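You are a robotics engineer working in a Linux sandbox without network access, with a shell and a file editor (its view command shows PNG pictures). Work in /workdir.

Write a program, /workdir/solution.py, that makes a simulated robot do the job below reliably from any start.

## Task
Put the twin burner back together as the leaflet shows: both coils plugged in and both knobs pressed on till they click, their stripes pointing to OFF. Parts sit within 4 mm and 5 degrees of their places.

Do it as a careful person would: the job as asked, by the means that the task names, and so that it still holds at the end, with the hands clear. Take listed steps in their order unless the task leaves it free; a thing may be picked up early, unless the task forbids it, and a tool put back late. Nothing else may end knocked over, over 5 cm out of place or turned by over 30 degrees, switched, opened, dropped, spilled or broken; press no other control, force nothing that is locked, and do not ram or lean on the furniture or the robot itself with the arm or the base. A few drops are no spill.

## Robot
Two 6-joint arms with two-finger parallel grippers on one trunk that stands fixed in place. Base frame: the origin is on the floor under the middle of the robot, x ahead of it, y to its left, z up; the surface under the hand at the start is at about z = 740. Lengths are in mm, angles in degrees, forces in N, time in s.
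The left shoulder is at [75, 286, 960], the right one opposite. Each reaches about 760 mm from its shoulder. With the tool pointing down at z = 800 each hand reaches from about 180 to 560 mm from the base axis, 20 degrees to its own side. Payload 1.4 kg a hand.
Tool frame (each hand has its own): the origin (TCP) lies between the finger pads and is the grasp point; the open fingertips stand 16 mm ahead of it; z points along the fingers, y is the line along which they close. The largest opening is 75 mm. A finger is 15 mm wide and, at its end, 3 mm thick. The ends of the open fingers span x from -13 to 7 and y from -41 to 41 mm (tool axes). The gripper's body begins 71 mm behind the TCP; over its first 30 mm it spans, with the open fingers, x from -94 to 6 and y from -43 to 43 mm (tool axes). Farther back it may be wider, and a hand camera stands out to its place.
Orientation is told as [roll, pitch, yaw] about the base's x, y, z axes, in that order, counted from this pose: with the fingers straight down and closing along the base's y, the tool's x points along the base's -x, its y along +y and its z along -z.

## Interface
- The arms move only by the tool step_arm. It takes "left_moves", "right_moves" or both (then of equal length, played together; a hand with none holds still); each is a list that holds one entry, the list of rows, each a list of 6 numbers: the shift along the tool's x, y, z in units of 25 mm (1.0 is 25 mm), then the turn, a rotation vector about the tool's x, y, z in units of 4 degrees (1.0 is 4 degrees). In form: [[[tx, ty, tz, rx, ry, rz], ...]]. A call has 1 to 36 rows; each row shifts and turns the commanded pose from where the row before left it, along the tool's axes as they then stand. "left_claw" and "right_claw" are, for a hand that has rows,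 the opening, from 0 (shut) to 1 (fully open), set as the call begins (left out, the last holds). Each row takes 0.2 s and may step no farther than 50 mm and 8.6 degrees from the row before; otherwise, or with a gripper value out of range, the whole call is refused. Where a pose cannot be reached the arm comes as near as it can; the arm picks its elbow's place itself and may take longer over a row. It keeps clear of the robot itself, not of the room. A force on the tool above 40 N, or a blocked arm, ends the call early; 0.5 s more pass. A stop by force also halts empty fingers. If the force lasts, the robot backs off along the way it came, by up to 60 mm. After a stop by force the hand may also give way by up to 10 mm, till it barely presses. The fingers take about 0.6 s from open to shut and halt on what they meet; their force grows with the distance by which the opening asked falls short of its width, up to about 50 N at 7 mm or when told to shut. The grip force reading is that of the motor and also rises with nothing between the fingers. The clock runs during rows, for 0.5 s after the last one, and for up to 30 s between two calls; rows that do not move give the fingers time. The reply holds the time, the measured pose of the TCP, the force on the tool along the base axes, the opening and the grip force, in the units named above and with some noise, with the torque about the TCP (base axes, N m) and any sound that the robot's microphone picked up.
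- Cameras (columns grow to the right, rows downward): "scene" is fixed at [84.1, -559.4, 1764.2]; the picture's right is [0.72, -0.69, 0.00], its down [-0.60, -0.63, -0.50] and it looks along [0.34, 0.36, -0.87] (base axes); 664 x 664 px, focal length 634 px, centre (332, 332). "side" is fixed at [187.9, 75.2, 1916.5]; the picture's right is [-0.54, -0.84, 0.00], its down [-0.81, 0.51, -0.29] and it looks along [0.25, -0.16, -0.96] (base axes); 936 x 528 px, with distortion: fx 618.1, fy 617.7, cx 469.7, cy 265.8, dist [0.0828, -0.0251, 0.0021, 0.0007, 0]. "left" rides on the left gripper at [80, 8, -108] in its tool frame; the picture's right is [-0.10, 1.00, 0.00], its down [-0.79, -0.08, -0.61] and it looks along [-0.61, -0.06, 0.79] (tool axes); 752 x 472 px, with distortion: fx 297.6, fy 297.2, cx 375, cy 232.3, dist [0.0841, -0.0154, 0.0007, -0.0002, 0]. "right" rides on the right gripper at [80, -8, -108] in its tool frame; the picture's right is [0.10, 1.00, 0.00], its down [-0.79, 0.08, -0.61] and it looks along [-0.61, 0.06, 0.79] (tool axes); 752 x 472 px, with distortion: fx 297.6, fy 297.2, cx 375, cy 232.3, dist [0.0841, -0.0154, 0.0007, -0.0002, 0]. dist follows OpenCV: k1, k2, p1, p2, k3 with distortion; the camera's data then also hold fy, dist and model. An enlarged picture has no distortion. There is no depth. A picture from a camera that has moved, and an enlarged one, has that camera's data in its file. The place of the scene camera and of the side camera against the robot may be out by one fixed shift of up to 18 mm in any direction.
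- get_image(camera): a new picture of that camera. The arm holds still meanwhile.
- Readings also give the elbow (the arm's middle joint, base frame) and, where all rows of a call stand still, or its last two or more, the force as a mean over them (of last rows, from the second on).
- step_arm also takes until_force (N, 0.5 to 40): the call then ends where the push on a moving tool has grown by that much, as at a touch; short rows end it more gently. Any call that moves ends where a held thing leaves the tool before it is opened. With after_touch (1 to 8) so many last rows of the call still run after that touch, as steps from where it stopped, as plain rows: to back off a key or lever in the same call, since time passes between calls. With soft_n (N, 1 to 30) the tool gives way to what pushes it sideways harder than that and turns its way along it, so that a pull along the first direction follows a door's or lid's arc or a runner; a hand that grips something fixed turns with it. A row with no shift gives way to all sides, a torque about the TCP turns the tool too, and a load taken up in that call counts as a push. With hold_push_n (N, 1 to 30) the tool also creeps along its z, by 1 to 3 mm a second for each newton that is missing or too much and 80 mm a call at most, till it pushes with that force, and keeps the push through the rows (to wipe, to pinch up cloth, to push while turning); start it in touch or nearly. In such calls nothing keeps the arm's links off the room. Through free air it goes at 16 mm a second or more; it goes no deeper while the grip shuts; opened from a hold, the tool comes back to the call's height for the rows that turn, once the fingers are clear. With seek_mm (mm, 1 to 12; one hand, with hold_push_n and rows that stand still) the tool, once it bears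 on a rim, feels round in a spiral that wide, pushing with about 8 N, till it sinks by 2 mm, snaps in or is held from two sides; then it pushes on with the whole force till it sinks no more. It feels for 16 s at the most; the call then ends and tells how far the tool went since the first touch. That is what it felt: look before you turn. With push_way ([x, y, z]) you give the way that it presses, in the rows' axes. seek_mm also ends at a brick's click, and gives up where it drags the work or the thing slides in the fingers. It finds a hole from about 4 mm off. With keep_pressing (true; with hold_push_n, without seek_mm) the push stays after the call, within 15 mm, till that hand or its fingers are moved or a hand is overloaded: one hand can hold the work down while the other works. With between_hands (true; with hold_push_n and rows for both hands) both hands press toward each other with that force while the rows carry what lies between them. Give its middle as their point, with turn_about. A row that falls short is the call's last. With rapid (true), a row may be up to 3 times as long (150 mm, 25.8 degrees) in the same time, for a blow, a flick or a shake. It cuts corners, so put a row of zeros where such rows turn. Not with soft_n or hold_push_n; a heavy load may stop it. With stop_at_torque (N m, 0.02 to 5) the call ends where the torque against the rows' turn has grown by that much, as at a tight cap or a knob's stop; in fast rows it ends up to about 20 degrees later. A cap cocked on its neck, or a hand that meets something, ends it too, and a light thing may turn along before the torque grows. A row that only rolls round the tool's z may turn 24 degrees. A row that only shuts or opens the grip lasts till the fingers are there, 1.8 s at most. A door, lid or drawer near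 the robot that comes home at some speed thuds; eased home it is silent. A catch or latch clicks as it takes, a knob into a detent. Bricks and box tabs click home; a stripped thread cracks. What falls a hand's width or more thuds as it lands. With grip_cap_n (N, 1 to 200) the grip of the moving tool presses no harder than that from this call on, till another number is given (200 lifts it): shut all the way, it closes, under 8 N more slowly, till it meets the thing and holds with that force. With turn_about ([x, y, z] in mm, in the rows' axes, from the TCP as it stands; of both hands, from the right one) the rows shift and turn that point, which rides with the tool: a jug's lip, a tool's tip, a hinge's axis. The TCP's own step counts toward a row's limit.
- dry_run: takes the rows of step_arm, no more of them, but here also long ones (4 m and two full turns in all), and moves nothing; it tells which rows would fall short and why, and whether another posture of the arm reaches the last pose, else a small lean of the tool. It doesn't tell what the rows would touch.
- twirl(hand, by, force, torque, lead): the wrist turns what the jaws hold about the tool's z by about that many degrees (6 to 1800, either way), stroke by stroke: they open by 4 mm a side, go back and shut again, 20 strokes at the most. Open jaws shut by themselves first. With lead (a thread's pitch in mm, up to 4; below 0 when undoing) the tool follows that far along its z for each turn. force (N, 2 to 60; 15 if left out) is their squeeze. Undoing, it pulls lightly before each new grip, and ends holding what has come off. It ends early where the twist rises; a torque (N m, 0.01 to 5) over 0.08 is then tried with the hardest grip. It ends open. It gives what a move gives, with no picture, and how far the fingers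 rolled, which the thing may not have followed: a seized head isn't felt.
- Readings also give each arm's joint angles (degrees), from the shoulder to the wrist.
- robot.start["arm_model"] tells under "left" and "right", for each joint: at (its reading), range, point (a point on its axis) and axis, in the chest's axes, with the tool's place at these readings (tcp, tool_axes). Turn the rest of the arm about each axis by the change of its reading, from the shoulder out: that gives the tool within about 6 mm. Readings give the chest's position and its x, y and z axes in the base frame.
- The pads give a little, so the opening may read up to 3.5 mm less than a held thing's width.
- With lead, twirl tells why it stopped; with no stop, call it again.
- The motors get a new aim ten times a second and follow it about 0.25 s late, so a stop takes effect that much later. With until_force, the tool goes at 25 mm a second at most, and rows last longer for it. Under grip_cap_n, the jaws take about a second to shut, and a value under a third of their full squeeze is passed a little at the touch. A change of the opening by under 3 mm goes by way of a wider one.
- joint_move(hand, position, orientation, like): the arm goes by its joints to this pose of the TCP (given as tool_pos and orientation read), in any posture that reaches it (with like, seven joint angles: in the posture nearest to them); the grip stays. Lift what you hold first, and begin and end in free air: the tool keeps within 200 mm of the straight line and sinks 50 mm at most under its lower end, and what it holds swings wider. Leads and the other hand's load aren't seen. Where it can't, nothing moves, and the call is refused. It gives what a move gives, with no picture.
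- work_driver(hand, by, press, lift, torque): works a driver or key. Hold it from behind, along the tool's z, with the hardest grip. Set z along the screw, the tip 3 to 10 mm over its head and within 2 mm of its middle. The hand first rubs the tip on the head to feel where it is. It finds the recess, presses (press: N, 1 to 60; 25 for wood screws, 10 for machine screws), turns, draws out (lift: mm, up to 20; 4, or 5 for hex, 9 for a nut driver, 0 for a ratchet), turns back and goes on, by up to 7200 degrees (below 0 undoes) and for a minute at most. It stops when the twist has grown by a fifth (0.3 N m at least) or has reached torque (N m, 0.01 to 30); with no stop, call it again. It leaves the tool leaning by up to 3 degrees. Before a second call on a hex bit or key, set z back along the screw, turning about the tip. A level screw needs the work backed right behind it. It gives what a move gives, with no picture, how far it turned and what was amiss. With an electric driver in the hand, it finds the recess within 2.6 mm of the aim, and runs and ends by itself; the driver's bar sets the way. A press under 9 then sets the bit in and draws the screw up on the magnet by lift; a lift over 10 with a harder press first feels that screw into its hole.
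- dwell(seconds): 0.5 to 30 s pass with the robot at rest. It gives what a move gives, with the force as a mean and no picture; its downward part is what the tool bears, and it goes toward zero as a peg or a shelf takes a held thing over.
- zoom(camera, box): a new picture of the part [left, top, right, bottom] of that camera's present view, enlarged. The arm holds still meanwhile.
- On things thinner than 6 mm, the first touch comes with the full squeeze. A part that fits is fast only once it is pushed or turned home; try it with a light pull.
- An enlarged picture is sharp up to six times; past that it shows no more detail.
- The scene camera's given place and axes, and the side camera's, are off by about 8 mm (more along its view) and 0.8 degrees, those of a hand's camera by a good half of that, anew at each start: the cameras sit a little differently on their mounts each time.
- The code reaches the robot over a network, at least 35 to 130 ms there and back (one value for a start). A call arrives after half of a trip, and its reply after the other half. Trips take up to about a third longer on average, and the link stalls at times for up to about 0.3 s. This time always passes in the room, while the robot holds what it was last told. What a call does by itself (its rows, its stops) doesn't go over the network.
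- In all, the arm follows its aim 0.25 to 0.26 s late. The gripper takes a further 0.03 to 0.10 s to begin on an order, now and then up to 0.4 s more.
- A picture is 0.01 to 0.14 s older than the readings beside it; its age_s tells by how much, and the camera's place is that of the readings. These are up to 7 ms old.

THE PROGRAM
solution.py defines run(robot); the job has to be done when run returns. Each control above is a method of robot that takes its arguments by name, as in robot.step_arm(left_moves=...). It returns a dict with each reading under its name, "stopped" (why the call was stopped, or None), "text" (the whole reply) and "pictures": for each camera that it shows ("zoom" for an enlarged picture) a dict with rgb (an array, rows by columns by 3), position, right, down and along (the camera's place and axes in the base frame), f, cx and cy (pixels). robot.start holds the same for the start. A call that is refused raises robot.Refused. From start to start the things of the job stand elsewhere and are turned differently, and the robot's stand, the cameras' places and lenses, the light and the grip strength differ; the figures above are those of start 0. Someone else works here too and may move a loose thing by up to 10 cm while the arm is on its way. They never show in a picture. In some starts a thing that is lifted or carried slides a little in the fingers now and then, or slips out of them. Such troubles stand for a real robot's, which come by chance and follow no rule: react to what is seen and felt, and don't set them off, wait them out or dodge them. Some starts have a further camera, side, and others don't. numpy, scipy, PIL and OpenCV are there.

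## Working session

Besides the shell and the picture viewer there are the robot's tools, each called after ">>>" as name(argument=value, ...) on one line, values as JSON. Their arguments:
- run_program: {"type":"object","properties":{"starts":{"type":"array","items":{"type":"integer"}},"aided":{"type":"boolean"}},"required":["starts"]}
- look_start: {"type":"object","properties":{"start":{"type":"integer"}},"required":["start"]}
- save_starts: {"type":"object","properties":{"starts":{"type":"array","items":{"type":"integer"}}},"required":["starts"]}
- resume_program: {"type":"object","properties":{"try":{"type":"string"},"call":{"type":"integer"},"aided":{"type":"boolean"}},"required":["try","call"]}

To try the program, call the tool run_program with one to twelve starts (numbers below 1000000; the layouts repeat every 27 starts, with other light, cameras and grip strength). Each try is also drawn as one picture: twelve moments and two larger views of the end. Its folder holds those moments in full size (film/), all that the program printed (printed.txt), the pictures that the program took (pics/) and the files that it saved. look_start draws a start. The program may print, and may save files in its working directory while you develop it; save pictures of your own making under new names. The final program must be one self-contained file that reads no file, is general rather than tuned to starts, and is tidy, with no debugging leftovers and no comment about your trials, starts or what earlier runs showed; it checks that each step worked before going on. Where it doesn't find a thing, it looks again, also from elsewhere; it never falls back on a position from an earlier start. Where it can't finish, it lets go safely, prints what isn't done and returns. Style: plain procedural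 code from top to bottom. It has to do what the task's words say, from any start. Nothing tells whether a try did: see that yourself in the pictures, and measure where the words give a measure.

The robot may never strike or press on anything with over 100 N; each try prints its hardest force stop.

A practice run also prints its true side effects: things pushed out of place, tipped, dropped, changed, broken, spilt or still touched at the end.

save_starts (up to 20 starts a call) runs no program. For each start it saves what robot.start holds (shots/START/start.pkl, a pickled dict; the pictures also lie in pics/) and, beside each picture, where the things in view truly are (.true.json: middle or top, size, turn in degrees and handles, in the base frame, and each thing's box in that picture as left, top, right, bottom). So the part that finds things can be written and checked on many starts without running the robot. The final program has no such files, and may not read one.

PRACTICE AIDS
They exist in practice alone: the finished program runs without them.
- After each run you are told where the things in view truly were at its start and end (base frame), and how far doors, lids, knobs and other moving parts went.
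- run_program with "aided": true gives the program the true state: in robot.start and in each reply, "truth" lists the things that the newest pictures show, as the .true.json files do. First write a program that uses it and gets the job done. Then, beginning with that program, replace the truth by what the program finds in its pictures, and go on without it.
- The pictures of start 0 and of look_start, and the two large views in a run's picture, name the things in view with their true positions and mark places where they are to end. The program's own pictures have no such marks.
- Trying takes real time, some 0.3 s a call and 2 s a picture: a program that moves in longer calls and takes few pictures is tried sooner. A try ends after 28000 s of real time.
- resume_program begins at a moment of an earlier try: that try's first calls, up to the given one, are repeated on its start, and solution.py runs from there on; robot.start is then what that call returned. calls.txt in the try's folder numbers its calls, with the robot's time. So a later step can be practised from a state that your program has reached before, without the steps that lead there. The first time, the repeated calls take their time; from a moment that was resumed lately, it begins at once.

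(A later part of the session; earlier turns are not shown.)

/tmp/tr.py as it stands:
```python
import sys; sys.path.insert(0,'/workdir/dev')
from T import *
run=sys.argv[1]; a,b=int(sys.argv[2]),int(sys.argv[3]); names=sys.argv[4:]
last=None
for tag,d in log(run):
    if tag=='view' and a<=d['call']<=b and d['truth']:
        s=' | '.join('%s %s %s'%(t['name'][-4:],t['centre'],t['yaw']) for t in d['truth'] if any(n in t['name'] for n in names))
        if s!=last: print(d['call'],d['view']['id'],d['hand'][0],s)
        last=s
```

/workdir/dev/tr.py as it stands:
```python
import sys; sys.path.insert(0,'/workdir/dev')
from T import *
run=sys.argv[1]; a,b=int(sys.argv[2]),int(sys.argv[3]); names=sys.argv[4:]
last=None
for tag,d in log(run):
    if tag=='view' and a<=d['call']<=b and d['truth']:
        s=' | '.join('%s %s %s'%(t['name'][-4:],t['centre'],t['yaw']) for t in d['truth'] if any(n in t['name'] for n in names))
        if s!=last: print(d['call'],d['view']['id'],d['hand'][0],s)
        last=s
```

```bash
cd /workdir/dev; cat p4_find.py; cat tb.py sv.py
```

```text
# ---------------------------------------------------------------- finding the parts

RADIUS = dict(bowl=78.0, ring=86.0, coil=100.0, knob=17.0)
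HEIGHT = dict(bowl=23.0, ring=8.0, coil=15.0, knob=22.0)
LYING = dict(bowl=(15, 15, 6, 3, 3, 0.01), ring=(15, 15, 6, 4.5, 4.5, 0.01), coil=(15, 15, 5, 2, 2, 10), knob=(10, 10, 6, 12, 12, 20))
LOOKOUTS = dict(bowl=[(290, 380), (540, 380), (580, 90), (330, 120)], ring=[(540, 380), (290, 380), (580, 90), (330, 120)],
                coil=[(580, 110), (540, 380), (330, 120), (290, 380)], knob=[(600, 20), (540, 330), (330, 330), (330, 120), (560, 150)])


def surround(kind, pose, margin):
    return apply(pose, drum((RADIUS[kind] + margin, 0), (RADIUS[kind] + margin, HEIGHT[kind])))


def base_solids():
    return [brick((BASE['near'], BASE['far']), (-BASE['end'], BASE['end']), (TABLE - DECK, 0))] + [
        brick((BASE['block_x'], BASE['far']), side * BASE['well_y'] + np.array([-1, 1]) * BASE['block_w'], (0, BASE['block_h'])) for side in (1, -1)]


def round_spots(view, kind, middle, half, level=BOARD):
    """Places on a patch of the table that look like a bowl, a ring or a coil."""
    height = dict(bowl=BOWL['rim_z'], ring=RING['h'], coil=COIL['z'])[kind]
    circles = dict(bowl=[(BOWL['r'], 1)], ring=[(RING['top_r'], 1), (RING['inner'], -1)], coil=[(66, 1), (36, -1), (COIL['hub_r'], 1)])[kind]
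    plan = from_above(view, np.r_[middle, level + height], half, 2.5)
    rough = lambda _: np.vstack([circle([0, 0, 0], radius, sign, VIVID, 48) for radius, sign in circles])
    found = snap(rough, plan, [frame(p=np.r_[middle, level + height])], max(half), 3, 2.0 if kind == 'coil' else 1.3, apart=20)
    return [T[:3, 3] - height * UP for score, T in found if score > dict(bowl=0.2, ring=0.2, coil=0.12)[kind]]


def dark_spots(view, middle, half, level=BOARD):
    """Places of dark patches of about a knob's size on coloured ground."""
    plan = from_above(view, np.r_[middle, level + 4], half, 2.0)
    bright, _, vivid = shades(plan['rgb'])
    around = cv2.morphologyEx(bright, cv2.MORPH_CLOSE, cv2.getStructuringElement(cv2.MORPH_ELLIPSE, (27, 27)))
    dark = ((bright < 0.62 * around) & (bright < 120) & (plan['free'] > 0)).astype(np.uint8)
    dark = cv2.morphologyEx(cv2.morphologyEx(dark, cv2.MORPH_CLOSE, np.ones((3, 3), np.uint8)), cv2.MORPH_OPEN, np.ones((4, 4), np.uint8))
    count, labels, stats, _ = cv2.connectedComponentsWithStats(dark)
    spots = []
    for k in np.flatnonzero((stats[:, 4] > 100) & (stats[:, 4] < 900) & (stats[:, 2:4].max(1) < 50)):
        P = np.array(middle) - 2.0 * (np.argwhere(labels == k) - np.array(dark.shape) / 2)
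        away = np.linalg.norm(P - view['pose'][:2, 3], axis=1)
        place = np.r_[P[away < away.min() + 34].mean(0), level]
        ground = sample(vivid, project(plan, place + 4 * UP + 30 * rays(24))[:, None])
        if np.percentile(ground, 70) > 40:
            spots.append((np.percentile(bright[labels == k] / (around[labels == k] + 1), 30), place))
    return [place for _, place in sorted(spots, key=lambda pair: pair[0])]


def coil_turn(view, pose, shade, reach):
    """A coil's spiral looks much the same at any turn; its legs and its plug tell how far it is turned from a pose."""
    def support(yaw):
        T = pose @ frame(spin(yaw))
        E = coil_marks(apply(inverse(T), view['pose'][:3, 3]), shade)
        offset, strength = edge_candidates(view, *edge_pixels(view, T, E), E[:, 9], reach)
        return np.sum(np.max(np.minimum(strength / 8, 1) / (1 + (2 * offset / reach) ** 2) ** 2, 1)) * (1.2 if abs(yaw) < 2 else 1)
    return max(range(-30, 31), key=support)


def measure(view, kind, guess, spread, shade=VIVID, span=0, variants=None, pivot=None):
    """Fits a part near a guessed pose; with a span, it first slides the guess or its variants by up to so many mm."""
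    model = lambda eye: EDGES[kind](eye, shade)
    pixels = view['f'][0] / np.linalg.norm(guess[:3, 3] - view['pose'][:3, 3])
    starts = [guess]
    if span:
        maps = slope_maps(view['rgb'], view['free'], np.clip((0.6 if kind == 'knob' else 1.0) * pixels, 1, 5))
        tried = [snap(model, view, [T], span, maps=maps)[0] for T in variants or starts]
        starts = [T for _, T in sorted(tried, key=lambda pair: -pair[0])[:12]]
    reaches = np.clip(np.array([3, 2, 1, 0.5]) * pixels, [5, 4, 3, 2], [30, 16, 8, 4])
    pivot = UP * HEIGHT[kind] / 2 if pivot is None else pivot
    best = dict(share=-1)
    for k, T in enumerate(starts):
        if k < 3 or 0.3 < best['share'] < 0.65:
            best = max(best, fit(model, [view], T, spread, reaches, pivot), key=lambda found: found['share'])
    yaw = coil_turn(view, best['pose'], shade, max(2, pixels)) if kind == 'coil' and best['share'] > 0.3 else 0
    return best if abs(yaw) < 2 else fit(model, [view], best['pose'] @ frame(spin(yaw)), spread, reaches, pivot)


def measure_loose(view, kind, guess, spread, shade, span, variants=None):
    """A loose part may lie on a board's edge: where it fits poorly, it is also tried nearer, farther and tilted."""
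    found, tilt = measure(view, kind, guess, spread, shade, span, variants), LYING[kind][3]
    for _ in range(2):
        before = found
        for depth, roll, pitch in ((8, 0, 0), (-8, 0, 0), (0, tilt, 0), (0, -tilt, 0), (0, 0, tilt), (0, 0, -tilt)):
            if 0.33 < found['share'] < 0.68:
                middle = apply(found['pose'], UP * HEIGHT[kind] / 2)
                start = nudged(found['pose'], np.r_[depth * unit(middle - view['pose'][:3, 3]), roll, pitch, 0], middle)
                other = measure(view, kind, start, spread, shade, 4 if kind == 'knob' else 8)
                found = other if other['share'] > found['share'] + 0.04 else found
        if found is before:
            break
    return found


def is_good(found, kind):
    return found['share'] > dict(bowl=0.52, ring=0.44, coil=0.5, knob=0.5)[kind] and found['count'] > 42


def table_view(cell, view):
    """The view without the burner and what has been put on it."""
    return without(view, cell['base'], base_solids() + [surround(kind, pose, -10 * (kind == 'coil')) for (kind, _), pose in cell['done'].items()])


def on_burner(pose):
    return pose[2, 3] > BOARD + 22


def look_at_part(cell, arm, kind, pose, margin):
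    """A close view of a loose part, and the kind of edge by which it stands out from its ground."""
    view = look_closely(arm, surround(kind, pose, margin))
    return (view, ANY) if on_burner(pose) else (table_view(cell, view), VIVID)


def identify(cell, arm, kind, place):
    """Looks closely at a place; gives the pose of the part that lies there, or None."""
    guess = frame(p=place)
    view, shade = look_at_part(cell, arm, kind, guess, 18)
    ray = (place - view['pose'][:3, 3]) / (view['pose'][2, 3] - place[2])
    if kind in ('bowl', 'ring'):
        variants = [shifted(guess, ray * lower) for lower in (-8, 0, 8, 16)]
    else:
        variants = [frame(spin(yaw), place) for yaw in range(0, 360, 8 if kind == 'coil' else 15)]
    found = measure_loose(view, kind, guess, LYING[kind], shade, 16, variants)
    look_alike = kind == 'knob' and found['share'] < 0.62
    return found['pose'] if is_good(found, kind) and not look_alike else None


def parts_in_view(cell, arm, kind):
    """Yields the loose parts of a kind that this hand sees, the nearest first."""
    view = table_view(cell, look(arm))
    patch = (470, 0), (340, 700)
    spots = dark_spots(view, *patch) if kind == 'knob' else round_spots(view, kind, *patch)
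    cell['clutter'] = dark_spots(view, *patch)
    for place in sorted(spots[:4], key=lambda place: distance(arm, place)):
        pose = identify(cell, arm, kind, place)
        if pose is not None:
            yield pose


def search(cell, first, kind):
    """Yields loose parts of a kind: where one was seen last, then from one lookout after the other with either hand."""
    recent, cell['last seen'] = cell['last seen'], []
    for arm, place in recent:
        if go_and_view(cell, arm, place, 260):
            yield from filter(lambda pose: pose is not None, [identify(cell, arm, kind, place)])
            yield from parts_in_view(cell, arm, kind)
    for x, y in LOOKOUTS[kind]:
        for arm in sorted(cell['arms'], key=lambda arm: arm is not first):
            if go_and_view(cell, arm, [x, y * arm['side'] + 0.7 * cell['base'][1, 3], BOARD], 350):
                yield from parts_in_view(cell, arm, kind)
from T import *
# brief timeline: best fit per view
run=sys.argv[1]; a=int(sys.argv[2]); b=int(sys.argv[3]); L=log(run); best={}
for t,d in L:
    if t=='fit' and d['U']:
        k=(d['U'][0][0],d['by'])
        if k not in best or d['result']['share']>best[k]['result']['share']: best[k]=d
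for t,d in L:
    if not a<=d['call']<=b: continue
    if t=='fit' and d['U'] and best[(d['U'][0][0],d['by'])] is d:
        r=d['result']; print(d['call'],'v%d'%d['U'][0][0],d['by'],'%.2f %d'%(r['share'],r['count']),r['pose'][:3,3].round(1),'yaw %.0f tilt %.1f'%(yaw_of(r['pose']),tilt_of(r['pose'])))
    elif t=='msg': print(d['call'],'MSG',d['text'][:110])
    elif t=='state': print(d['call'],'STATE',d['name'])
from T import *
# sv.py run id,id,... [cols] [scale]
run=sys.argv[1]; ids=[int(x) for x in sys.argv[2].split(',')]; cols=int(sys.argv[3]) if len(sys.argv)>3 else 2; sc=float(sys.argv[4]) if len(sys.argv)>4 else 0.85
L=log(run); ims=[]
for i in ids:
    d=[d for t,d in L if t=='view' and d['view']['id']==i][0]
    rgb=cv2.imdecode(d['png'],cv2.IMREAD_COLOR); im=(255*(rgb[...,::-1]/255)**.7).astype(np.uint8); s=sc*752/im.shape[1]
    im=cv2.resize(im,None,fx=s,fy=s,interpolation=cv2.INTER_AREA if s<1 else cv2.INTER_CUBIC)
    if 'raw' not in sys.argv:
      for t,f in L:
        if t=='fit':
            for j,u,h in f['U']:
                if j==i:
                    for p,k in zip(u,h): cv2.circle(im,tuple(int(x) for x in np.clip((p+.5)*s-.5,-5e3,5e3)*16),20,[(0,0,255),(0,255,0),(255,128,0)][k],-1,cv2.LINE_AA,4)
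    cv2.putText(im,'%d c%d'%(i,d['call']),(4,16),0,.55,(0,255,255),2); ims.append(im)
h=max(i.shape[0] for i in ims); w=max(i.shape[1] for i in ims); M=np.zeros((h*((len(ims)+cols-1)//cols),w*cols,3),np.uint8)
for k,im in enumerate(ims): M[k//cols*h:k//cols*h+im.shape[0],k%cols*w:k%cols*w+im.shape[1]]=im
cv2.imwrite('/tmp/v.png',M)
```

```bash
cd /workdir/dev; cat p2_see.py
```

```text
# ---------------------------------------------------------------- pictures

def make_lens(picture):
    return dict(f=np.array([picture['f'], picture.get('fy', picture['f'])]), dist=picture.get('dist'),
                centre=np.array([picture['cx'], picture['cy']]) - 0.5, size=picture['rgb'].shape[1::-1])


def project(view, P):
    X = (np.asarray(P, float) - view['pose'][:3, 3]) @ view['pose'][:3, :3]
    u = X[..., :2] / np.maximum(X[..., 2:], 1e-3)
    if view['dist'] is not None:
        k1, k2, p1, p2, _ = view['dist']
        x, y = u[..., 0], u[..., 1]
        r2 = np.minimum(x * x + y * y, 3.0)
        k = 1 + r2 * (k1 + r2 * k2)
        u = np.stack([x * k + 2 * p1 * x * y + p2 * (r2 + 2 * x * x), y * k + p1 * (r2 + 2 * y * y) + 2 * p2 * x * y], -1)
    return np.clip(u * view['f'] + view['centre'], -1e5, 1e5)


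def sample(image, u, mode=cv2.INTER_LINEAR):
    return cv2.remap(image, u[..., 0].astype(np.float32), u[..., 1].astype(np.float32), mode)


def is_free(view, u):
    return sample(view['free'], u if u.ndim == 3 else u[:, None], cv2.INTER_NEAREST).reshape(u.shape[:-1]) > 0


def without(view, T, solids, margin=1.0):
    """The view with the places blanked that these convex solids hide."""
    hidden = np.zeros_like(view['free'])
    for solid in solids:
        P = apply(T, solid)
        depth = apply(inverse(view['pose']), P)[:, 2] - 10
        front, back = P[depth > 0], P[depth <= 0]
        share = depth[depth > 0, None] / (depth[depth > 0, None] - depth[depth <= 0])
        P = np.vstack([front, (front[:, None] + share[..., None] * (back - front[:, None])).reshape(-1, 3)])
        if len(P):
            cv2.fillConvexPoly(hidden, cv2.convexHull(project(view, P).astype(np.int32)), 1)
    pixels = int(margin * view['f'][0] / 140)
    return dict(view, free=view['free'] & (1 - cv2.dilate(hidden, np.ones((2 * pixels + 1,) * 2, np.uint8))))


def gripper_solids(width):
    tip = [[4, 0, 16], [4, 3, 16], [-9, 0, 16], [-9, 3, 16], [4, 7, -6], [7, 10, -22], [7, 0, -22], [-42, 0, -22]]
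    root = [[7, 10, -22], [7, 0, -22], [-42, 0, -22], [-85, 0, -58], [7, 0, -58], [7, 25, -52], [7, 25, -62], [-20, 25, -62]]
    body = list(itertools.product((7, -85), (-44, 44), (-61, -80)))
    return [np.add(part, [0, width / 2, 0]) * [1, side, 1] for part in (tip, root) for side in (1, -1)] + [body]


def make_view(arm, picture):
    q = solve(arm, camera_pose(picture) @ inverse(arm['told_mount']), arm['q'], chain)[0]
    tool = tool_pose(arm, q)
    view = dict(make_lens(picture), q=q, tool=tool, pose=tool @ arm['mount'],
                rgb=cv2.GaussianBlur(picture['rgb'].astype(np.float32), (0, 0), 0.7),
                free=np.ones(picture['rgb'].shape[:2], np.uint8))
    return without(view, tool, gripper_solids(arm['width']))


def look(arm):
    return make_view(arm, arm['robot'].get_image(camera=arm['hand'])['pictures'][arm['hand']])


def look_closely(arm, points):
    """An enlarged picture of the part of the view that holds these points."""
    size = np.array(arm['lens']['size'], float)
    u = np.clip(project(dict(arm['lens'], pose=tool_pose(arm) @ arm['mount']), points), 0, size)
    half = size * np.clip(np.max(np.ptp(u, axis=0) / size) / 2, 1 / 10, 0.49)
    middle = np.clip((u.min(0) + u.max(0)) / 2, half, size - half)
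    box = np.r_[middle - half, middle + half].astype(int).tolist()
    return make_view(arm, arm['robot'].zoom(camera=arm['hand'], box=box)['pictures']['zoom'])


def from_above(view, middle, half, mm=2.0):
    """The view redrawn as if the camera, where it stands, looked straight down on a level patch."""
    eye, size = view['pose'][:3, 3], (np.array(half[::-1]) * 2 / mm).astype(int)
    columns, rows = np.meshgrid(np.arange(size[0]) - size[0] / 2, np.arange(size[1]) - size[1] / 2)
    P = np.array(middle) - np.stack([rows * mm, columns * mm, 0 * rows], -1)
    u, X = project(view, P), apply(inverse(view['pose']), P)
    return dict(pose=frame(np.array([[0, -1, 0], [-1, 0, 0], [0, 0, -1]]), eye), f=np.full(2, (eye[2] - middle[2]) / mm), dist=None,
                centre=size / 2 + (np.array(middle) - eye)[1::-1] / mm, rgb=sample(view['rgb'], u),
                free=(is_free(view, u) & (X[..., 2] > 0.5 * np.linalg.norm(X, axis=-1))).astype(np.uint8))


# ---------------------------------------------------------------- edge models
# An edge is a row: point, direction, side, kind. Its kind tells what rises towards that side:
# anything either way, the brightest colour channel, the dimmest one, or the saturation.

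ANY, BRIGHT, PALE, VIVID = range(4)
UP = np.array([0.0, 0.0, 1.0])


def shades(rgb):
    most, least = np.maximum(np.maximum(rgb[..., 0], rgb[..., 1]), rgb[..., 2]), np.minimum(np.minimum(rgb[..., 0], rgb[..., 1]), rgb[..., 2])
    return most, least, 200 * (most - least) / (most + 20)


def edges(P, along, side, kind):
    return np.c_[P, np.broadcast_to(along, P.shape), np.broadcast_to(side, P.shape), np.full(len(P), kind)]


def rays(count):
    angle = np.arange(count) * 2 * np.pi / count
    return np.c_[np.cos(angle), np.sin(angle), np.zeros(count)]


def circle(centre, radius, sign, kind, count=72):
    out = rays(count)
    return edges(centre + radius * out, np.cross(UP, out), sign * out, kind)


def segment(a, b, side, kind, count):
    a, b = np.array(a, float), np.array(b, float)
    return edges(a + (b - a) * ((np.arange(count) + 0.5) / count)[:, None], unit(b - a), side, kind)


def tube(E, radius, eye, kind):
    """The two outlines of a dark tube around a line of edges."""
    across = unit(np.cross(E[:, 3:6], E[:, :3] - eye))
    return np.vstack([edges(E[:, :3] + s * radius * across, E[:, 3:6], s * across, kind) for s in (1, -1)])


def rod(a, b, radius, eye, kind, count):
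    return tube(segment(a, b, 0, kind, count), radius, eye, kind)


def drum(*profile):
    return np.vstack([rays(32) * radius + UP * height for radius, height in profile])


def brick(xs, ys, zs):
    return np.array(list(itertools.product(xs, ys, zs)), float)


def flattened(P, eye):
    ahead = unit(-eye)
    right = unit(np.cross(ahead, [0.31, 0.95, 0.02]))
    X = (P - eye) @ np.array([right, np.cross(ahead, right), ahead]).T
    return (X[:, :2] / X[:, 2:] * np.linalg.norm(eye)).astype(np.float32)


def clear_of(E, solids, eye, margin=0.4):
    """Those edges that are seen beside the solids, not before or behind them."""
    u = flattened(E[:, :3], eye)
    keep = np.ones(len(E), bool)
    for solid in solids:
        hull = cv2.convexHull(flattened(solid, eye))[:, 0]
        out = unit(np.roll(hull, -1, 0) - hull) @ [[0, -1], [1, 0]]
        keep &= np.max(np.sum((u[:, None] - hull) * out, 2), 1) > margin
    return E[keep]


def outline(solid, eye, kind, count):
    flat = flattened(solid, eye)
    order = cv2.convexHull(flat, returnPoints=False)[:, 0]
    after = np.roll(order, -1)
    length = np.linalg.norm(flat[after] - flat[order], axis=1)
    way = (np.arange(count) + 0.5) / count * length.sum()
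    k = np.searchsorted(np.cumsum(length), way)
    along = solid[after[k]] - solid[order[k]]
    P = solid[after[k]] - along * ((np.cumsum(length)[k] - way) / length[k])[:, None]
    side = unit(np.cross(along, P - eye))
    return edges(P, unit(along), side * np.sign(np.sum(side * (P - solid.mean(0)), 1))[:, None], kind)


def finger_edges(width):
    z = [15.3, 10, 2, -6, -14, -22, -30]
    outer = np.c_[[4, 3.7, 3.85, 3.65, 5.6, 6.5, 6.7], [2.84, 3.97, 5.27, 6.83, 7.2, 9.5, 12.75], z]
    inner = np.c_[[-9, -13.8, -20.4, -27.5, -34.6, -41.3, -48.5], [0.1, 0.1, 0.05, 0.5, 1, 1.4, 2], z]
    tip = np.array([[4, 0.5, 16], [4, 1.9, 16]])
    E = []
    for s in (1, -1):
        for line, side in ((outer, [0, s, 0]), (inner, [0, -s, 0]), (tip, UP)):
            line = (line + [0, width / 2, 0]) * [1, s, 1]
            E += [segment(a, b, side, BRIGHT, 6) for a, b in zip(line, line[1:])]
    return np.vstack(E)


# The burner's frame: on the deck, midway between the wells, x towards the terminal blocks and OFF.
# The parts' frames: in the middle of their undersides, x towards the prongs or the stripe.
BASE = dict(well_y=100.8, well_r=69.3, stem_x=-88.6, stem_y=31.3, stem_r=2.95, stem_h=13.0, block_x=99.2, block_d=21.4,
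            block_w=22.0, block_h=21.7, hole_y=12.0, hole_z=15.5, hole_w=2.9, hole_h=2.7, near=-121.0, far=122.3, end=195.0)
BOWL = dict(r=77.5, rim_z=22.0, h=23.0, lip=66.4, lip_z=21.9, hole=19.9, hole_z=1.3)
RING = dict(r=86.0, shoulder=6.0, top_r=82.9, h=8.0, inner=67.9)
COIL = dict(r0=33.2, pitch=11.75, tube=3.7, z=11.2, hub_r=13.0, hub_h=13.6, leg_r=80.5, leg_h=6.9, leg_w=1.25,
            plate_x0=86.0, plate_x1=96.0, plate_w=15.6, plate_h=10.5, lead_y=12.0, lead_z=7.3, lead_r=3.0, prong_r=1.5, tip=112.0)
KNOB = dict(r=17.0, rim=7.0, top_r=15.6, skirt=8.8, long=16.1, thick=5.9, h=22.2, round=1.7, stripe0=1.9, stripe1=14.6, stripe_w=1.55)


def block_edges(side):
    d = BASE
    x, y, w, h = d['block_x'], side * d['well_y'], d['block_w'], d['block_h']
    E = [segment([x + depth, y - w + 1, h], [x + depth, y + w - 1, h], UP, ANY, 12) for depth in (0, d['block_d'])]
    for s in (1, -1):
        E.append(segment([x, y + s * w, 2], [x, y + s * w, h - 1], [0, s, 0], ANY, 6))
        E.append(segment([x + 1, y + s * w, h], [x + d['block_d'] - 1, y + s * w, h], [0, s, 0], ANY, 6))
        hole = np.array([x, y + s * d['hole_y'], d['hole_z']])
        for out, along, size in ((np.array([0, 1, 0]), UP, d['hole_w']), (UP, np.array([0, 1, 0]), d['hole_h'])):
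            E += [segment(hole + k * size * out - 1.8 * along, hole + k * size * out + 1.8 * along, k * out, BRIGHT, 3) for k in (1, -1)]
    return np.vstack(E)


def stem_edges(side, eye, count=6):
    foot = np.array([BASE['stem_x'], side * BASE['stem_y'], 0])
    return rod(foot + 1.5 * UP, foot + 10 * UP, BASE['stem_r'], eye, PALE, count)


def deck_edges(eye):
    near, far, end, E = BASE['near'] + 3, BASE['far'] - 3, BASE['end'] - 3, []
    for a, b, out in (([near, -185], [near, 185], [-1, 0, 0]), ([far, -70], [far, 70], [1, 0, 0]),
                      ([-115, end], [115, end], [0, 1, 0]), ([-115, -end], [115, -end], [0, -1, 0])):
        if (eye - np.r_[a, 0]) @ out < -8:
            sides = rod(np.r_[a, -3], np.r_[b, -3], 3, eye, PALE, 30)
            E.append(sides[sides[:, 6:9] @ (out + UP) > 0] * [1, 1, 1, 1, 1, 1, -1, -1, -1, 1])
    return np.vstack(E)


def base_edges(eye, wells=(1, -1), stems=(1, -1)):
    return np.vstack([deck_edges(eye), block_edges(1), block_edges(-1)] + [stem_edges(s, eye) for s in stems]
                     + [circle([0, s * BASE['well_y'], 0], BASE['well_r'], 1, BRIGHT) for s in wells])


def bowl_edges(eye, kind=VIVID):
    d = BOWL
    return np.vstack([circle(UP * d['rim_z'], d['r'], 1, kind), circle(UP * d['lip_z'], d['lip'], 1, ANY, 24),
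                      circle(UP * d['hole_z'], d['hole'], -1, kind, 36)])


def ring_edges(eye, kind=VIVID):
    d = RING
    return np.vstack([circle(UP * d['h'], d['top_r'], 1, kind), circle(UP * d['h'], d['inner'], -1, kind)])


def laid_ring_edges(eye):
    """A ring on the deck is a dark shape on white."""
    rim = circle(UP * RING['shoulder'], RING['r'], 1, BRIGHT, 96)
    rim[np.sum(rim[:, 6:9] * (eye - rim[:, :3]), 1) > 0, 2] = 0
    return np.vstack([rim, circle(UP * RING['shoulder'], RING['inner'] + 0.6, -1, ANY, 48)])


def hole_edges(eye):
    return circle(UP * BOWL['hole_z'], BOWL['hole'], -1, ANY, 48)


def coil_solids():
    d = COIL
    return [drum((d['hub_r'], 0), (d['hub_r'], d['hub_h'])), brick((d['plate_x0'], d['plate_x1']), (d['plate_w'], -d['plate_w']), (4, d['plate_h']))]


def coil_marks(eye, kind):
    """The edges that tell how a coil is turned: its legs and its plug."""
    d, E = COIL, []
    for along in rays(6)[1::2]:
        for across in (np.cross(UP, along), np.cross(along, UP)):
            top = UP * d['leg_h'] + across * d['leg_w']
            E += [segment(top + a * along, top + b * along, across, kind, 3) for a, b in ((17, 26), (73, d['leg_r'] - 1))]
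    x0, x1, w, h = d['plate_x0'], d['plate_x1'], d['plate_w'], d['plate_h']
    E += [segment([x, -8, h], [x, 8, h], [s, 0, 0], kind, 6) for x, s in ((x0, -1), (x1, 1))]
    for s in (1, -1):
        lead = np.array([0, s * d['lead_y'], d['lead_z']])
        E.append(segment([x0, s * w, h], [x1, s * w, h], [0, s, 0], kind, 4))
        E.append(rod(lead + [77, 0, 0], lead + [x0 - 2, 0, 0], d['lead_r'], eye, kind, 3))
        prong = rod(lead + [x1 + 1, 0, 0], lead + [d['tip'] - 4, 0, 0], d['prong_r'], eye, kind, 4)
        E.append(clear_of(prong, coil_solids()[1:], eye))
    return np.vstack(E)


def coil_edges(eye, kind=VIVID):
    d = COIL
    angle = np.radians(np.arange(28, 1050, 7.5))
    out = np.c_[np.cos(angle), np.sin(angle), 0 * angle]
    radius = d['r0'] + d['pitch'] * angle[:, None] / 2 / np.pi
    spiral = edges(out * radius + UP * d['z'], np.cross(UP, out) + out * d['pitch'] / 2 / np.pi / radius, 0, kind)
    outer, inner = np.split(tube(spiral, d['tube'], eye, kind), 2)
    if outer[0, 6:9] @ out[0] < 0:
        outer, inner = inner, outer
    apart = d['pitch'] * np.sum(outer[:, 6:9] * out, 1) > 2 * d['tube'] + 1.5
    return np.vstack([outer[apart | (angle > angle[-1] - 2 * np.pi)], inner[apart | (angle < angle[0] + 2 * np.pi)],
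                      circle(UP * d['hub_h'], d['hub_r'], 1, kind, 24), coil_marks(eye, kind)])


def knob_solids():
    d = KNOB
    long, thick, h, r = d['long'], d['thick'], d['h'], d['round']
    fin = [brick((a, -a), (b, -b), (d['skirt'], top)) for a, b, top in ((long, thick - r, h - r), (long - r, thick, h - r), (long - r, thick - r, h))]
    return [drum((d['r'], 0), (d['r'], d['rim']), (d['top_r'], d['skirt'])), np.vstack(fin)]


def stripe_edges():
    a, b, w, h = KNOB['stripe0'], KNOB['stripe1'], KNOB['stripe_w'], KNOB['h']
    return np.vstack([segment([a, s * w, h], [b, s * w, h], [0, -s, 0], PALE, 8) for s in (1, -1)]
                     + [segment([x, -w * 0.8, h], [x, w * 0.8, h], [s, 0, 0], PALE, 3) for x, s in ((a, 1), (b, -1))])


def knob_edges(eye, kind=VIVID):
    """On coloured ground a knob is a dark shape; over the white deck its walls mirror the light and stand out from its top."""
    d, (skirt, fin) = KNOB, knob_solids()
    dark = BRIGHT if kind == VIVID else ANY
    E = [clear_of(outline(skirt, eye, dark, 64), [fin], eye), clear_of(outline(fin, eye, dark, 56), [skirt], eye), stripe_edges()]
    if kind != VIVID:
        rim = circle(UP * d['rim'], d['r'], 1, BRIGHT, 64)
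        E.append(rim[np.sum(rim[:, 6:8] * unit(eye - rim[:, :3])[:, :2], 1) > 0.2])
        for s in (1, -1):
            if s * unit(eye)[0] > 0.3:
                E += [segment([s * (d['long'] - 1), y, 11], [s * (d['long'] - 1), y, 19], [0, y, 0], ANY, 5) for y in (-5.6, 5.6)]
                E.append(segment([s * d['long'], -4, d['skirt']], [s * d['long'], 4, d['skirt']], UP, ANY, 5))
    return np.vstack(E)


EDGES = dict(bowl=bowl_edges, ring=ring_edges, coil=coil_edges, knob=knob_edges)


# ---------------------------------------------------------------- fitting models to pictures

def edge_pixels(view, T, E):
    P = apply(T, E[:, :3])
    u = project(view, P)
    along = unit(project(view, P + 0.1 * E[:, 3:6] @ T[:3, :3].T) - u)
    normal = np.c_[-along[:, 1], along[:, 0]]
    side = project(view, P + 0.1 * E[:, 6:9] @ T[:3, :3].T) - u
    return u, normal * np.where(np.sum(normal * side, 1) < 0, -1, 1)[:, None]


def edge_candidates(view, u, normal, kind, reach):
    """For each model edge: how far off the three best picture edges lie across it, and their strength."""
    steps = np.arange(-int(reach) - 3, int(reach) + 4)
    at = u[:, None] + steps[None, :, None] * normal[:, None]
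    profile = sum(sample(view['rgb'], at + k * normal[:, None, ::-1] * [-1, 1]) for k in (-1.5, 0, 1.5)) / 3
    rise = lambda p: (p[:, 2:] - p[:, :-2]) / 2
    layers = shades(profile)
    slope = np.choose(kind[:, None].astype(int), [np.sqrt(np.mean(rise(profile) ** 2, 2))] + [rise(layer) for layer in layers])
    free = is_free(view, at)
    a, b, c = slope[:, :-2], slope[:, 1:-1], slope[:, 2:]
    strength = b / np.where(kind[:, None] == VIVID, 1.3, np.sqrt(0.1 + layers[0][:, 2:-2] / 120))
    strength *= (b > a) & (b >= c) & (strength > 1.5) & free[:, :-4] & free[:, 4:]
    offset = steps[2:-2] + 0.5 * (a - c) / np.minimum(a - 2 * b + c, -1e-6)
    offset += (kind[:, None] == VIVID) * 0.6 * np.log((layers[0][:, 4:] + 20) / (layers[0][:, :-4] + 20))    # blur spreads the brighter side's colour
    best = np.argsort(-strength, 1)[:, :3]
    strength = np.take_along_axis(strength, best, 1)
    strength[strength < 0.25 * strength[:, :1]] = 0
    return np.where(strength > 0, np.take_along_axis(offset, best, 1), 1e3), strength


def fit(model, views, guess, spread, reaches=(12, 6, 3), pivot=(0, 0, 0), start=None):
    """Refines a pose, known within spread (mm and degrees), till the model's edges lie on the pictures' edges."""
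    pivot, prior = apply(guess, pivot), np.diag(1 / np.square(np.array(spread, float)))
    x = np.zeros(6) if start is None else gap(frame(guess[:3, :3], pivot), frame(start[:3, :3], apply(start @ inverse(guess), pivot)))
    for reach in reaches:
        T, found = nudged(guess, x, pivot), []
        for view in views:
            E = model(apply(inverse(T), view['pose'][:3, 3]))
            E = E[is_free(view, project(view, apply(T, E[:, :3])))]
            if len(E):
                u, normal = edge_pixels(view, T, E)
                J = [np.sum(normal * (project(view, apply(nudged(guess, x + d, pivot), E[:, :3])) - u), 1) for d in 0.01 * np.eye(6)]
                found.append((np.stack(J, 1) / 0.01, *edge_candidates(view, u, normal, E[:, 9], reach)))
        if not found:
            return dict(pose=T, share=0.0, count=0, info=prior)
        J, offsets, strength = (np.vstack(part) for part in zip(*found))
        step, rows = np.zeros(6), range(len(J))
        for scale in np.geomspace(max(reach * 0.6, 1), max(reach * 0.2, 0.7), 8):
            weight = np.minimum(strength / 8, 1) / (1 + ((offsets - (J @ step)[:, None]) / scale) ** 2) ** 2
            offset, weight = offsets[rows, weight.argmax(1)], weight.max(1) / (4 * scale ** 2)
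            info = J.T @ (J * weight[:, None]) + prior
            step = np.linalg.solve(info, J.T @ (weight * offset) - prior @ x)
        x = x + step
    hit = np.abs(offset - J @ step) < max(1.2, reach * 0.4)
    return dict(pose=nudged(guess, x, pivot), share=hit.mean(), count=int(hit.sum()), info=info)


def slope_maps(rgb, free, blur):
    """For each kind of edge and 16 directions: how well each pixel shows such an edge."""
    most, least, vivid = shades(rgb)
    inside = cv2.erode(free, np.ones((3, 3), np.uint8), iterations=int(blur) + 1)
    maps = {}
    for kind, layer in ((BRIGHT, 9.2 * most ** 0.6), (PALE, 9.2 * least ** 0.6), (VIVID, vivid)):
        layer = cv2.GaussianBlur(layer, (0, 0), blur)
        gx, gy = (cv2.Sobel(layer, cv2.CV_32F, 1 - k, k) * inside * blur / 3.2 for k in (0, 1))
        size = np.hypot(gx, gy) + 1e-3
        for k, (x, y, _) in enumerate(rays(16)[:8].astype(np.float32)):
            cos = (gx * x + gy * y) / size
            maps[kind, k] = cos * cos * cos * size / (size + 18)
            maps[kind, k + 8] = -maps[kind, k]
    for k in range(8):
        maps[ANY, k] = maps[ANY, k + 8] = np.maximum(np.abs(maps[BRIGHT, k]), np.abs(maps[PALE, k])) - 0.15 * inside
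    return maps


def match(maps, u, normal, kind, span):
    """The mean support for edges at pixels u under every shift of up to span (columns, rows)."""
    height, width = maps[ANY, 0].shape
    score = np.zeros((2 * span[1] + 1, 2 * span[0] + 1), np.float32)
    way = np.round(np.arctan2(normal[:, 1], normal[:, 0]) * 8 / np.pi).astype(int) % 16
    for (x, y), k, w in zip(np.round(u).astype(int) - span, kind.astype(int), way):
        part = maps[k, w][max(y, 0):max(y + len(score), 0), max(x, 0):max(x + score.shape[1], 0)]
        score[max(-y, 0):max(-y, 0) + part.shape[0], max(-x, 0):max(-x, 0) + part.shape[1]] += part
    return score / max(len(u), 1)


def peaks(score, count, apart):
    score, found = score.copy(), []
    for _ in range(count):
        _, value, _, at = cv2.minMaxLoc(score)
        found.append((value, np.array(at) - np.array(score.shape[::-1]) // 2))
        cv2.circle(score, at, int(apart), -1, -1)
    return found


def snap(model, view, guesses, span, count=1, blur=2.0, maps=None, apart=10):
    """Slides guessed poses across the picture by up to span mm; gives the best (score, pose) pairs."""
    maps, found = maps or slope_maps(view['rgb'], view['free'], blur), []
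    eye = view['pose'][:3, 3]
    for T in guesses:
        E = model(apply(inverse(T), eye))
        u, normal = edge_pixels(view, T, E)
        scale = apply(inverse(view['pose']), T[:3, 3])[2] / view['f']
        for value, at in peaks(match(maps, u, normal, E[:, 9], np.minimum(span / scale, 400).astype(int)), count, apart):
            found.append((value, shifted(T, view['pose'][:3, :2] @ (at * scale))))
    return sorted(found, key=lambda pair: -pair[0])[:count]
```

```bash
cd /workdir/dev; ls ../runs | tail -15; ./py tb.py 025_start67501 150 420 | cut -c1-200
```

```text
024_start27667
024_start3601
024_start55378
024_start5629
024_start83702
025_start11081
025_start1652
025_start17103
025_start24341
025_start2626
025_start35116
025_start4058
025_start55378
025_start6300
025_start67501
151 MSG draw [-0.8  1.  -0.4  0.3 -0.  -0.8] [-0.5 -0.9  0. ]
155 v56 track_base 0.86 220 [362.2 -99.6 798. ] yaw -2 tilt 0.0
156 v57 find_laid 0.98 47 [ 357.6 -200.4  778.6] yaw -2 tilt 0.0
156 MSG inspect ring -1 0.9 [ 0.2 -0.2  1.2  0.1  0.1  0. ]
156 STATE n4
160 v59 measure 0.65 220 [627.3  34.3 744.7] yaw -1 tilt 1.0
162 MSG spot hub 0 [453.2 293.9 748. ] [453.2 278.9 748. ]
165 v61 measure 0.61 150 [625.7  28.  742.9] yaw -2 tilt 1.5
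167 v62 measure 0.50 108 [626.   28.1 743.9] yaw -0 tilt 1.0
167 MSG FAIL coil the coil is not where it was seen
174 v63 measure 0.65 210 [628.8  34.5 745.4] yaw -1 tilt 1.0
176 MSG spot hub 0 [453.2 293.9 748. ] [453.2 278.9 748. ]
179 v65 measure 0.59 144 [626.5  29.9 743.2] yaw -2 tilt 1.3
181 v66 measure 0.49 106 [626.8  30.5 743.8] yaw -1 tilt 1.2
181 MSG FAIL coil the coil is not where it was seen
188 v67 measure 0.66 215 [628.2  35.5 743.1] yaw -1 tilt 1.2
191 MSG spot hub 0 [ 313.6 -484.9  748. ] [ 358.6 -454.9  748. ]
194 v69 measure 0.70 165 [633.   30.  745.6] yaw -2 tilt 0.9
196 v70 measure 0.59 122 [632.8  30.2 746. ] yaw -2 tilt 0.9
199 v71 measure 0.49 91 [634.9  33.  744.5] yaw -2 tilt 0.8
199 MSG FAIL coil the coil is not where it was seen
206 v72 measure 0.43 127 [625.1  22.5 737.1] yaw -119 tilt 1.5
208 v74 measure 0.77 246 [614.1  17.1 746.7] yaw 0 tilt 1.0
210 MSG spot hub 0 [ 313.6 -484.9  748. ] [ 358.6 -454.9  748. ]
213 v76 measure 0.71 170 [645.7  15.1 746. ] yaw 1 tilt 0.7
215 v77 measure 0.63 133 [645.2  15.1 746. ] yaw 2 tilt 0.8
220 v78 measure 0.54 107 [645.4  14.9 747.8] yaw 2 tilt 0.6
220 MSG pick off hub [-1.1 -2.8  7.6  0.4 -1.  -0.4] q [ 23.3  80.7  29.3  29.   63.3 -28.8]
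221 MSG FAIL coil the fingers missed the coil
228 v79 measure 0.20 54 [624.1  12.3 762.9] yaw 161 tilt 1.4
230 v81 measure 0.76 196 [653.7  27.1 748.3] yaw 13 tilt 0.6
233 MSG spot hub 0 [453.2 293.9 748. ] [453.2 278.9 748. ]
236 v83 measure 0.58 140 [648.2  27.7 742.9] yaw 15 tilt 1.1
238 v84 measure 0.38 78 [649.4  27.1 741.9] yaw 11 tilt 2.9
238 MSG FAIL coil the coil is not where it was seen
245 v85 measure 0.19 61 [650.   35.1 736.2] yaw 18 tilt 1.4
247 v87 measure 0.60 198 [628.5  41.3 746.2] yaw 14 tilt 1.5
249 MSG spot hub 0 [453.2 293.9 748. ] [453.2 278.9 748. ]
252 v89 measure 0.60 152 [627.5  38.  743.5] yaw 14 tilt 1.4
254 v90 measure 0.58 129 [627.7  36.7 743.6] yaw 14 tilt 1.2
258 v91 measure 0.43 82 [627.3  38.3 742.5] yaw 11 tilt 2.7
258 MSG FAIL coil the coil is not where it was seen
265 v92 measure 0.23 68 [618.7  41.7 731.9] yaw 113 tilt 1.4
267 v94 measure 0.61 201 [602.9  52.9 746.3] yaw 15 tilt 1.6
270 v95 measure 0.65 190 [603.7  53.  744.2] yaw 15 tilt 1.6
272 v96 measure 0.53 126 [604.2  52.  743.9] yaw 15 tilt 1.3
276 v97 measure 0.54 118 [603.7  52.1 743.2] yaw 15 tilt 1.4
276 MSG pick off coil [ 3.2 -2.3  1.9 -0.7 -0.6 -0.3] q [ 23.2  68.3  50.3  30.5  84.4 -11.2]
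279 v98 measure 0.58 124 [602.6  54.1 758.8] yaw 19 tilt 1.8
279 MSG hold coil 0.6 5.5 [ 2.4  0.2 -1.9 -2.8  0.  -3.6] w 25.0
282 v99 measure 0.68 147 [346.4   3.2 840. ] yaw -2 tilt 0.8
282 MSG hold coil 0.6 0.8 [ 0.5  0.2 -0.3  0.  -0.3 -0.2] w 25.0
282 v99 track_base 0.57 55 [ 360.8 -100.2  799.6] yaw -2 tilt 0.1
284 v100 measure 0.69 150 [345.2   2.7 820.9] yaw -1 tilt 0.5
284 MSG hold coil 0.7 0.5 [-0.   0.   0.2  0.3  0.3  0.1] w 25.0
284 v100 track_base 0.86 137 [ 361.4 -102.6  798.3] yaw -2 tilt 0.3
287 v101 measure 0.67 145 [347.5  -1.  814.5] yaw -1 tilt 0.6
287 MSG hold coil 0.7 0.8 [ 0.2  0.1 -0.4 -0.6 -0.1 -0.3] w 25.0
287 v101 line_up 0.63 181 [346.4  -0.5 814.9] yaw -2 tilt 0.5
287 v101 track_base 0.82 170 [ 362.5 -103.1  799. ] yaw -2 tilt 0.2
287 MSG off [-19.9   1.2   6.7   0.2  -0.3   0.2] miss 1.8
291 v103 measure 0.67 143 [349.8  -1.7 810.1] yaw -2 tilt 0.5
291 MSG hold coil 0.7 1.0 [ 0.4 -0.7  0.2 -0.3 -0.3 -0.3] w 25.0
291 v103 line_up 0.66 190 [349.7  -1.7 810. ] yaw -2 tilt 0.3
291 v103 track_base 0.84 198 [ 363.7 -101.9  799.2] yaw -2 tilt 0.0
291 MSG off [-17.5  -1.1   1.9   0.1  -0.2  -0.2] miss 1.6
299 v105 measure 0.69 147 [352.7  -2.2 808.3] yaw -1 tilt 0.3
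299 MSG hold coil 0.7 1.2 [ 0.6 -0.9 -0.6 -0.1 -0.1 -0.1] w 25.0
299 v105 line_up 0.61 176 [352.5  -2.3 808.3] yaw -1 tilt 0.3
299 v105 track_base 0.87 207 [ 364.7 -100.9  798.5] yaw -2 tilt 0.2
299 MSG off [-15.1  -2.5   0.6  -0.5   0.1   0.5] miss 1.6
303 v107 measure 0.66 143 [352.3  -1.  808.1] yaw -1 tilt 0.2
303 MSG hold coil 0.7 1.3 [ 0.3 -0.9 -0.8 -0.   0.  -0.1] w 25.0
303 v107 line_up 0.65 187 [352.2  -0.8 808.2] yaw -1 tilt 0.3
303 v107 track_base 0.84 208 [ 364.2 -101.1  798.5] yaw -2 tilt 0.2
303 MSG off [-15.   -0.9   0.4   0.    0.3   0.2] miss 0.6
303 MSG push [-15.   -0.9   0.4   0.    0.3   0.2] trail [-0.5  0.3 -0.7 -0.1  0.9  0.7] [-6.6  4.9 -1.1]
304 MSG push [-10.9   0.3   0.2  -0.1   0.1  -0.2] trail [-0.4  0.6 -1.  -2.  -1.  -0.6] [-7.6  4.4  0.3]
305 MSG push [-6.4  1.2 -0.2  0.1 -0.1  0.1] trail [-0.3  0.7 -1.2  0.1  0.2 -0.6] [-7.7  4.9 -0.5]
306 MSG push [-3.4  0.8 -0.  -0.   0.2 -0.1] trail [-0.3  0.8 -1.4 -0.  -1.  -0.5] [-8.4  5.4 -0.7]
307 MSG push [-2.6  0.8  0.5  0.5  0.6 -0. ] trail [-0.5  0.9 -1.  -1.2 -0.  -0.7] [-8.7  6.7  0. ]
308 MSG pushed coil [-1.4  0.5  0.4  0.4  0.4  0.1] True 5
313 v109 track_base 0.89 117 [361.8 -98.5 797.2] yaw -2 tilt 0.4
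314 v110 find_laid 0.82 310 [365.7   2.6 807.4] yaw -3 tilt 0.4
314 MSG inspect coil 1 0.8 [-0.2  0.5  0.6  0.   0.2 -0.2]
314 STATE n5
318 v112 measure 0.90 319 [ 628.4 -226.4  747.7] yaw -1 tilt 0.6
321 v113 measure 0.85 265 [ 628.2 -228.3  746.2] yaw -1 tilt 0.9
323 v114 measure 0.79 207 [ 628.7 -228.3  746.3] yaw -1 tilt 1.0
327 v115 measure 0.83 208 [ 628.2 -228.1  745.8] yaw -1 tilt 1.1
327 MSG pick off coil [ 2.1  0.4  0.9 -0.  -0.6 -0.1] q [ 8.7 71.2 42.  44.2 94.1  8.6]
330 v116 measure 0.83 185 [ 629.4 -228.7  766.7] yaw -1 tilt 1.1
330 MSG hold coil 0.8 1.0 [-0.8 -0.4  0.3  0.1  0.  -0.2] w 25.2
333 v117 measure 0.91 202 [ 339.8 -198.3  837.9] yaw -2 tilt 0.8
333 MSG hold coil 0.9 0.8 [ 0.5  0.  -0.6 -0.1  0.1 -0.2] w 25.2
333 v117 track_base 0.80 95 [ 363.6 -101.3  798.2] yaw -2 tilt 0.1
335 v118 measure 0.88 197 [ 341.6 -200.6  822.9] yaw -2 tilt 0.9
335 MSG hold coil 0.9 0.3 [ 0.1 -0.  -0.2 -0.   0.1 -0. ] w 25.2
335 v118 track_base 0.73 88 [ 364.3 -103.   797.6] yaw -3 tilt 0.1
340 v119 measure 0.86 191 [ 340.5 -204.2  813.4] yaw -3 tilt 0.5
340 MSG hold coil 0.9 0.1 [-0.  0. -0.  0.  0. -0.] w 25.2
340 v119 line_up 0.86 233 [ 340.7 -204.3  813.2] yaw -3 tilt 0.5
340 v119 track_base 0.77 131 [ 365.5 -102.4  797.8] yaw -3 tilt 0.4
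340 MSG off [-20.2  -2.2   5.9  -0.1   0.1  -0. ] miss 2.5
344 v121 measure 0.82 181 [ 344.6 -199.9  809.2] yaw -3 tilt 0.5
344 MSG hold coil 0.8 0.6 [-0.1  0.5 -0.2 -0.   0.1 -0.1] w 25.2
344 v121 line_up 0.82 221 [ 344.8 -200.   808.9] yaw -3 tilt 0.6
344 v121 track_base 0.81 150 [365.2 -99.8 798.2] yaw -2 tilt 0.4
344 MSG off [-16.   -0.3   1.1   0.   -0.3  -0.8] miss 2.1
349 v123 measure 0.83 184 [ 344.6 -200.8  810. ] yaw -2 tilt 0.9
349 MSG hold coil 0.8 0.6 [-0.3  0.1 -0.5 -0.2  0.1 -0. ] w 25.2
349 v123 line_up 0.83 223 [ 344.7 -200.9  809.8] yaw -2 tilt 1.0
349 v123 track_base 0.84 157 [ 364.8 -100.   798.9] yaw -2 tilt 0.4
349 MSG off [-16.   -0.8   1.5  -0.5  -0.4   0.4] miss 0.6
354 v125 measure 0.81 180 [ 345.5 -199.7  808.1] yaw -2 tilt 0.3
354 MSG hold coil 0.8 0.3 [-0.2  0.2 -0.  -0.2  0.1 -0. ] w 25.2
354 v125 line_up 0.82 217 [ 345.6 -199.8  808. ] yaw -3 tilt 0.3
354 v125 track_base 0.83 160 [ 365.5 -101.3  798. ] yaw -2 tilt 0.4
354 MSG off [-15.5   1.5   0.5   0.    0.1  -0.1] miss 1.4
354 MSG push [-15.5   1.5   0.5   0.    0.1  -0.1] trail [-0.4  0.3 -0.9 -2.   1.1 -1.2] [-5.2 -2.1 -0.2]
355 MSG push [-13.4   2.2   0.2   0.1   0.1   0.3] trail [-0.8  0.7 -1.2 -1.9 -0.8 -1.2] [-8.4 -2.3  1.7]
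356 MSG push [-9.3  0.7 -0.   0.   0.1  0. ] trail [-0.7  0.5 -1.  -1.2  0.  -1.2] [-7.8 -1.7  0.8]
357 MSG push [-6.2  0.6 -0.   0.1  0.1  0. ] trail [-0.8  0.6 -1.1 -1.1 -0.1 -1.3] [-7.6 -1.6  0.9]
358 MSG push [-2.3  0.  -0.2 -0.   0.   0.1] trail [-0.8  0.6 -1.1 -0.7  0.  -1.2] [-8.8 -1.7  0.5]
359 MSG push [-2.4  0.1 -0.2  0.1  0.8  0.1] trail [-0.9  0.8 -1.2 -0.5 -0.1 -1.3] [-9.6 -1.4  0.8]
360 MSG pushed coil [-1.2 -0.7  0.3 -0.1  0.6  0.1] True 6
365 v127 track_base 0.77 171 [ 362.6 -101.3  797.3] yaw -2 tilt 0.3
366 v128 find_laid 0.58 219 [ 355.7 -202.8  807. ] yaw -2 tilt 1.3
366 MSG inspect coil -1 0.6 [-2.8 -0.9  0.2 -0.3 -1.3 -0.2]
366 STATE n6
370 v130 measure 0.98 92 [724.  -76.9 742.9] yaw -159 tilt 0.8
373 MSG spot pinch 0 [ 313.6 -484.9  748. ] [ 313.6 -484.9  748. ]
376 v132 measure 0.82 84 [727.8 -84.5 743.3] yaw -160 tilt 0.4
378 v133 measure 0.83 89 [727.7 -84.1 743.7] yaw -161 tilt 0.6
383 v134 measure 0.72 79 [726.1 -80.7 744.5] yaw -160 tilt 0.7
384 MSG pick off pinch [ 0.3 -0.1  0.4  0.2  0.6 -0.2] q [19.1 80.1 34.7 11.7 90.7  1.4]
387 v135 measure 0.74 65 [721.8 -82.  758.9] yaw -163 tilt 0.7
387 MSG hold knob 0.7 3.5 [-0.9 -0.9  0.4  2.3  0.2  2.2] w 11.4
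397 v136 measure 0.95 72 [ 309.4 -481.6  749.5] yaw -135 tilt 0.4
400 v137 measure 0.97 90 [ 309.  -480.9  749.9] yaw -135 tilt 0.2
402 v138 measure 0.84 77 [ 309.2 -481.6  750.1] yaw -134 tilt 0.3
408 v139 measure 0.81 61 [ 309.  -482.9  749.7] yaw -134 tilt 0.4
408 MSG pick off knob [-0.4  1.5  2.   0.2  0.1 -0.1] q [-42.9  25.5 125.1  29.7  90.5  91.1]
411 v140 measure 0.69 47 [ 306.1 -482.5  765.2] yaw -135 tilt 6.4
411 MSG hold knob 0.7 2.6 [ 0.  -2.4  0.8  0.5  0.1  0.4] w 10.9
414 v141 measure 0.86 89 [ 271.9 -126.9  859.3] yaw -1 tilt 0.2
414 MSG hold knob 0.9 1.6 [-0.1 -0.1 -0.1 -0.1 -0.4 -1.5] w 10.9
414 v141 track_base 0.91 78 [363.5 -99.4 798.6] yaw -2 tilt 0.2
417 v143 measure 0.88 91 [ 274.1 -127.5  848.6] yaw -2 tilt 0.8
417 MSG hold knob 0.9 0.9 [ 0.2  0.2 -0.4 -0.5  0.4  0.6] w 10.9
417 v142 track_base 0.85 89 [ 366.  -100.8  798.1] yaw -2 tilt 0.2
417 MSG off [-1.8  1.2 49.4  0.2  0.7  0.3] miss 2.3
420 v145 measure 0.94 98 [ 276.5 -128.7  814.6] yaw -3 tilt 0.4
420 MSG hold knob 0.9 0.4 [0.  0.  0.  0.1 0.3 0.2] w 10.9
420 v144 track_base 0.86 69 [ 366.1 -101.2  798.4] yaw -2 tilt 0.3
420 MSG off [ 0.4  0.2 15.8  0.   0.5 -0.4] miss 0.6
420 MSG push [ 0.4  0.2 15.8  0.   0.5 -0.4] trail [-0.2  0.8  1.2 -1.2  1.1  0.8] [0.  0.2 3.6]
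```

```bash
cd /workdir/dev; ./py sv.py 025_start67501 59,62,71,91 2 1.0; ./py tr.py 025_start67501 156 280 coil 2>&1 | head -40
```

```text
156 57 r coil [646.0, 37.0, 755.0] -90.0 | coil [646.0, -217.0, 755.0] -90.0
174 63 l coil [647.0, 39.0, 755.0] -91.0 | coil [646.0, -217.0, 755.0] -90.0
188 67 l coil [647.0, 40.0, 755.0] -91.0 | coil [646.0, -217.0, 755.0] -90.0
206 72 r coil [630.0, 26.0, 755.0] -89.0 | coil [646.0, -217.0, 755.0] -90.0
213 76 r coil [660.0, 24.0, 755.0] -88.0 | coil [646.0, -217.0, 755.0] -90.0
220 78 r coil [659.0, 24.0, 755.0] -87.0 | coil [646.0, -217.0, 755.0] -90.0
228 79 r coil [668.0, 39.0, 755.0] -76.0 | coil [646.0, -217.0, 755.0] -90.0
245 85 l coil [647.0, 49.0, 755.0] -76.0 | coil [646.0, -217.0, 755.0] -90.0
265 92 l coil [621.0, 60.0, 755.0] -75.0 | coil [646.0, -217.0, 755.0] -90.0
279 98 l coil [618.0, 64.0, 767.0] -71.0 | coil [646.0, -217.0, 755.0] -90.0
```

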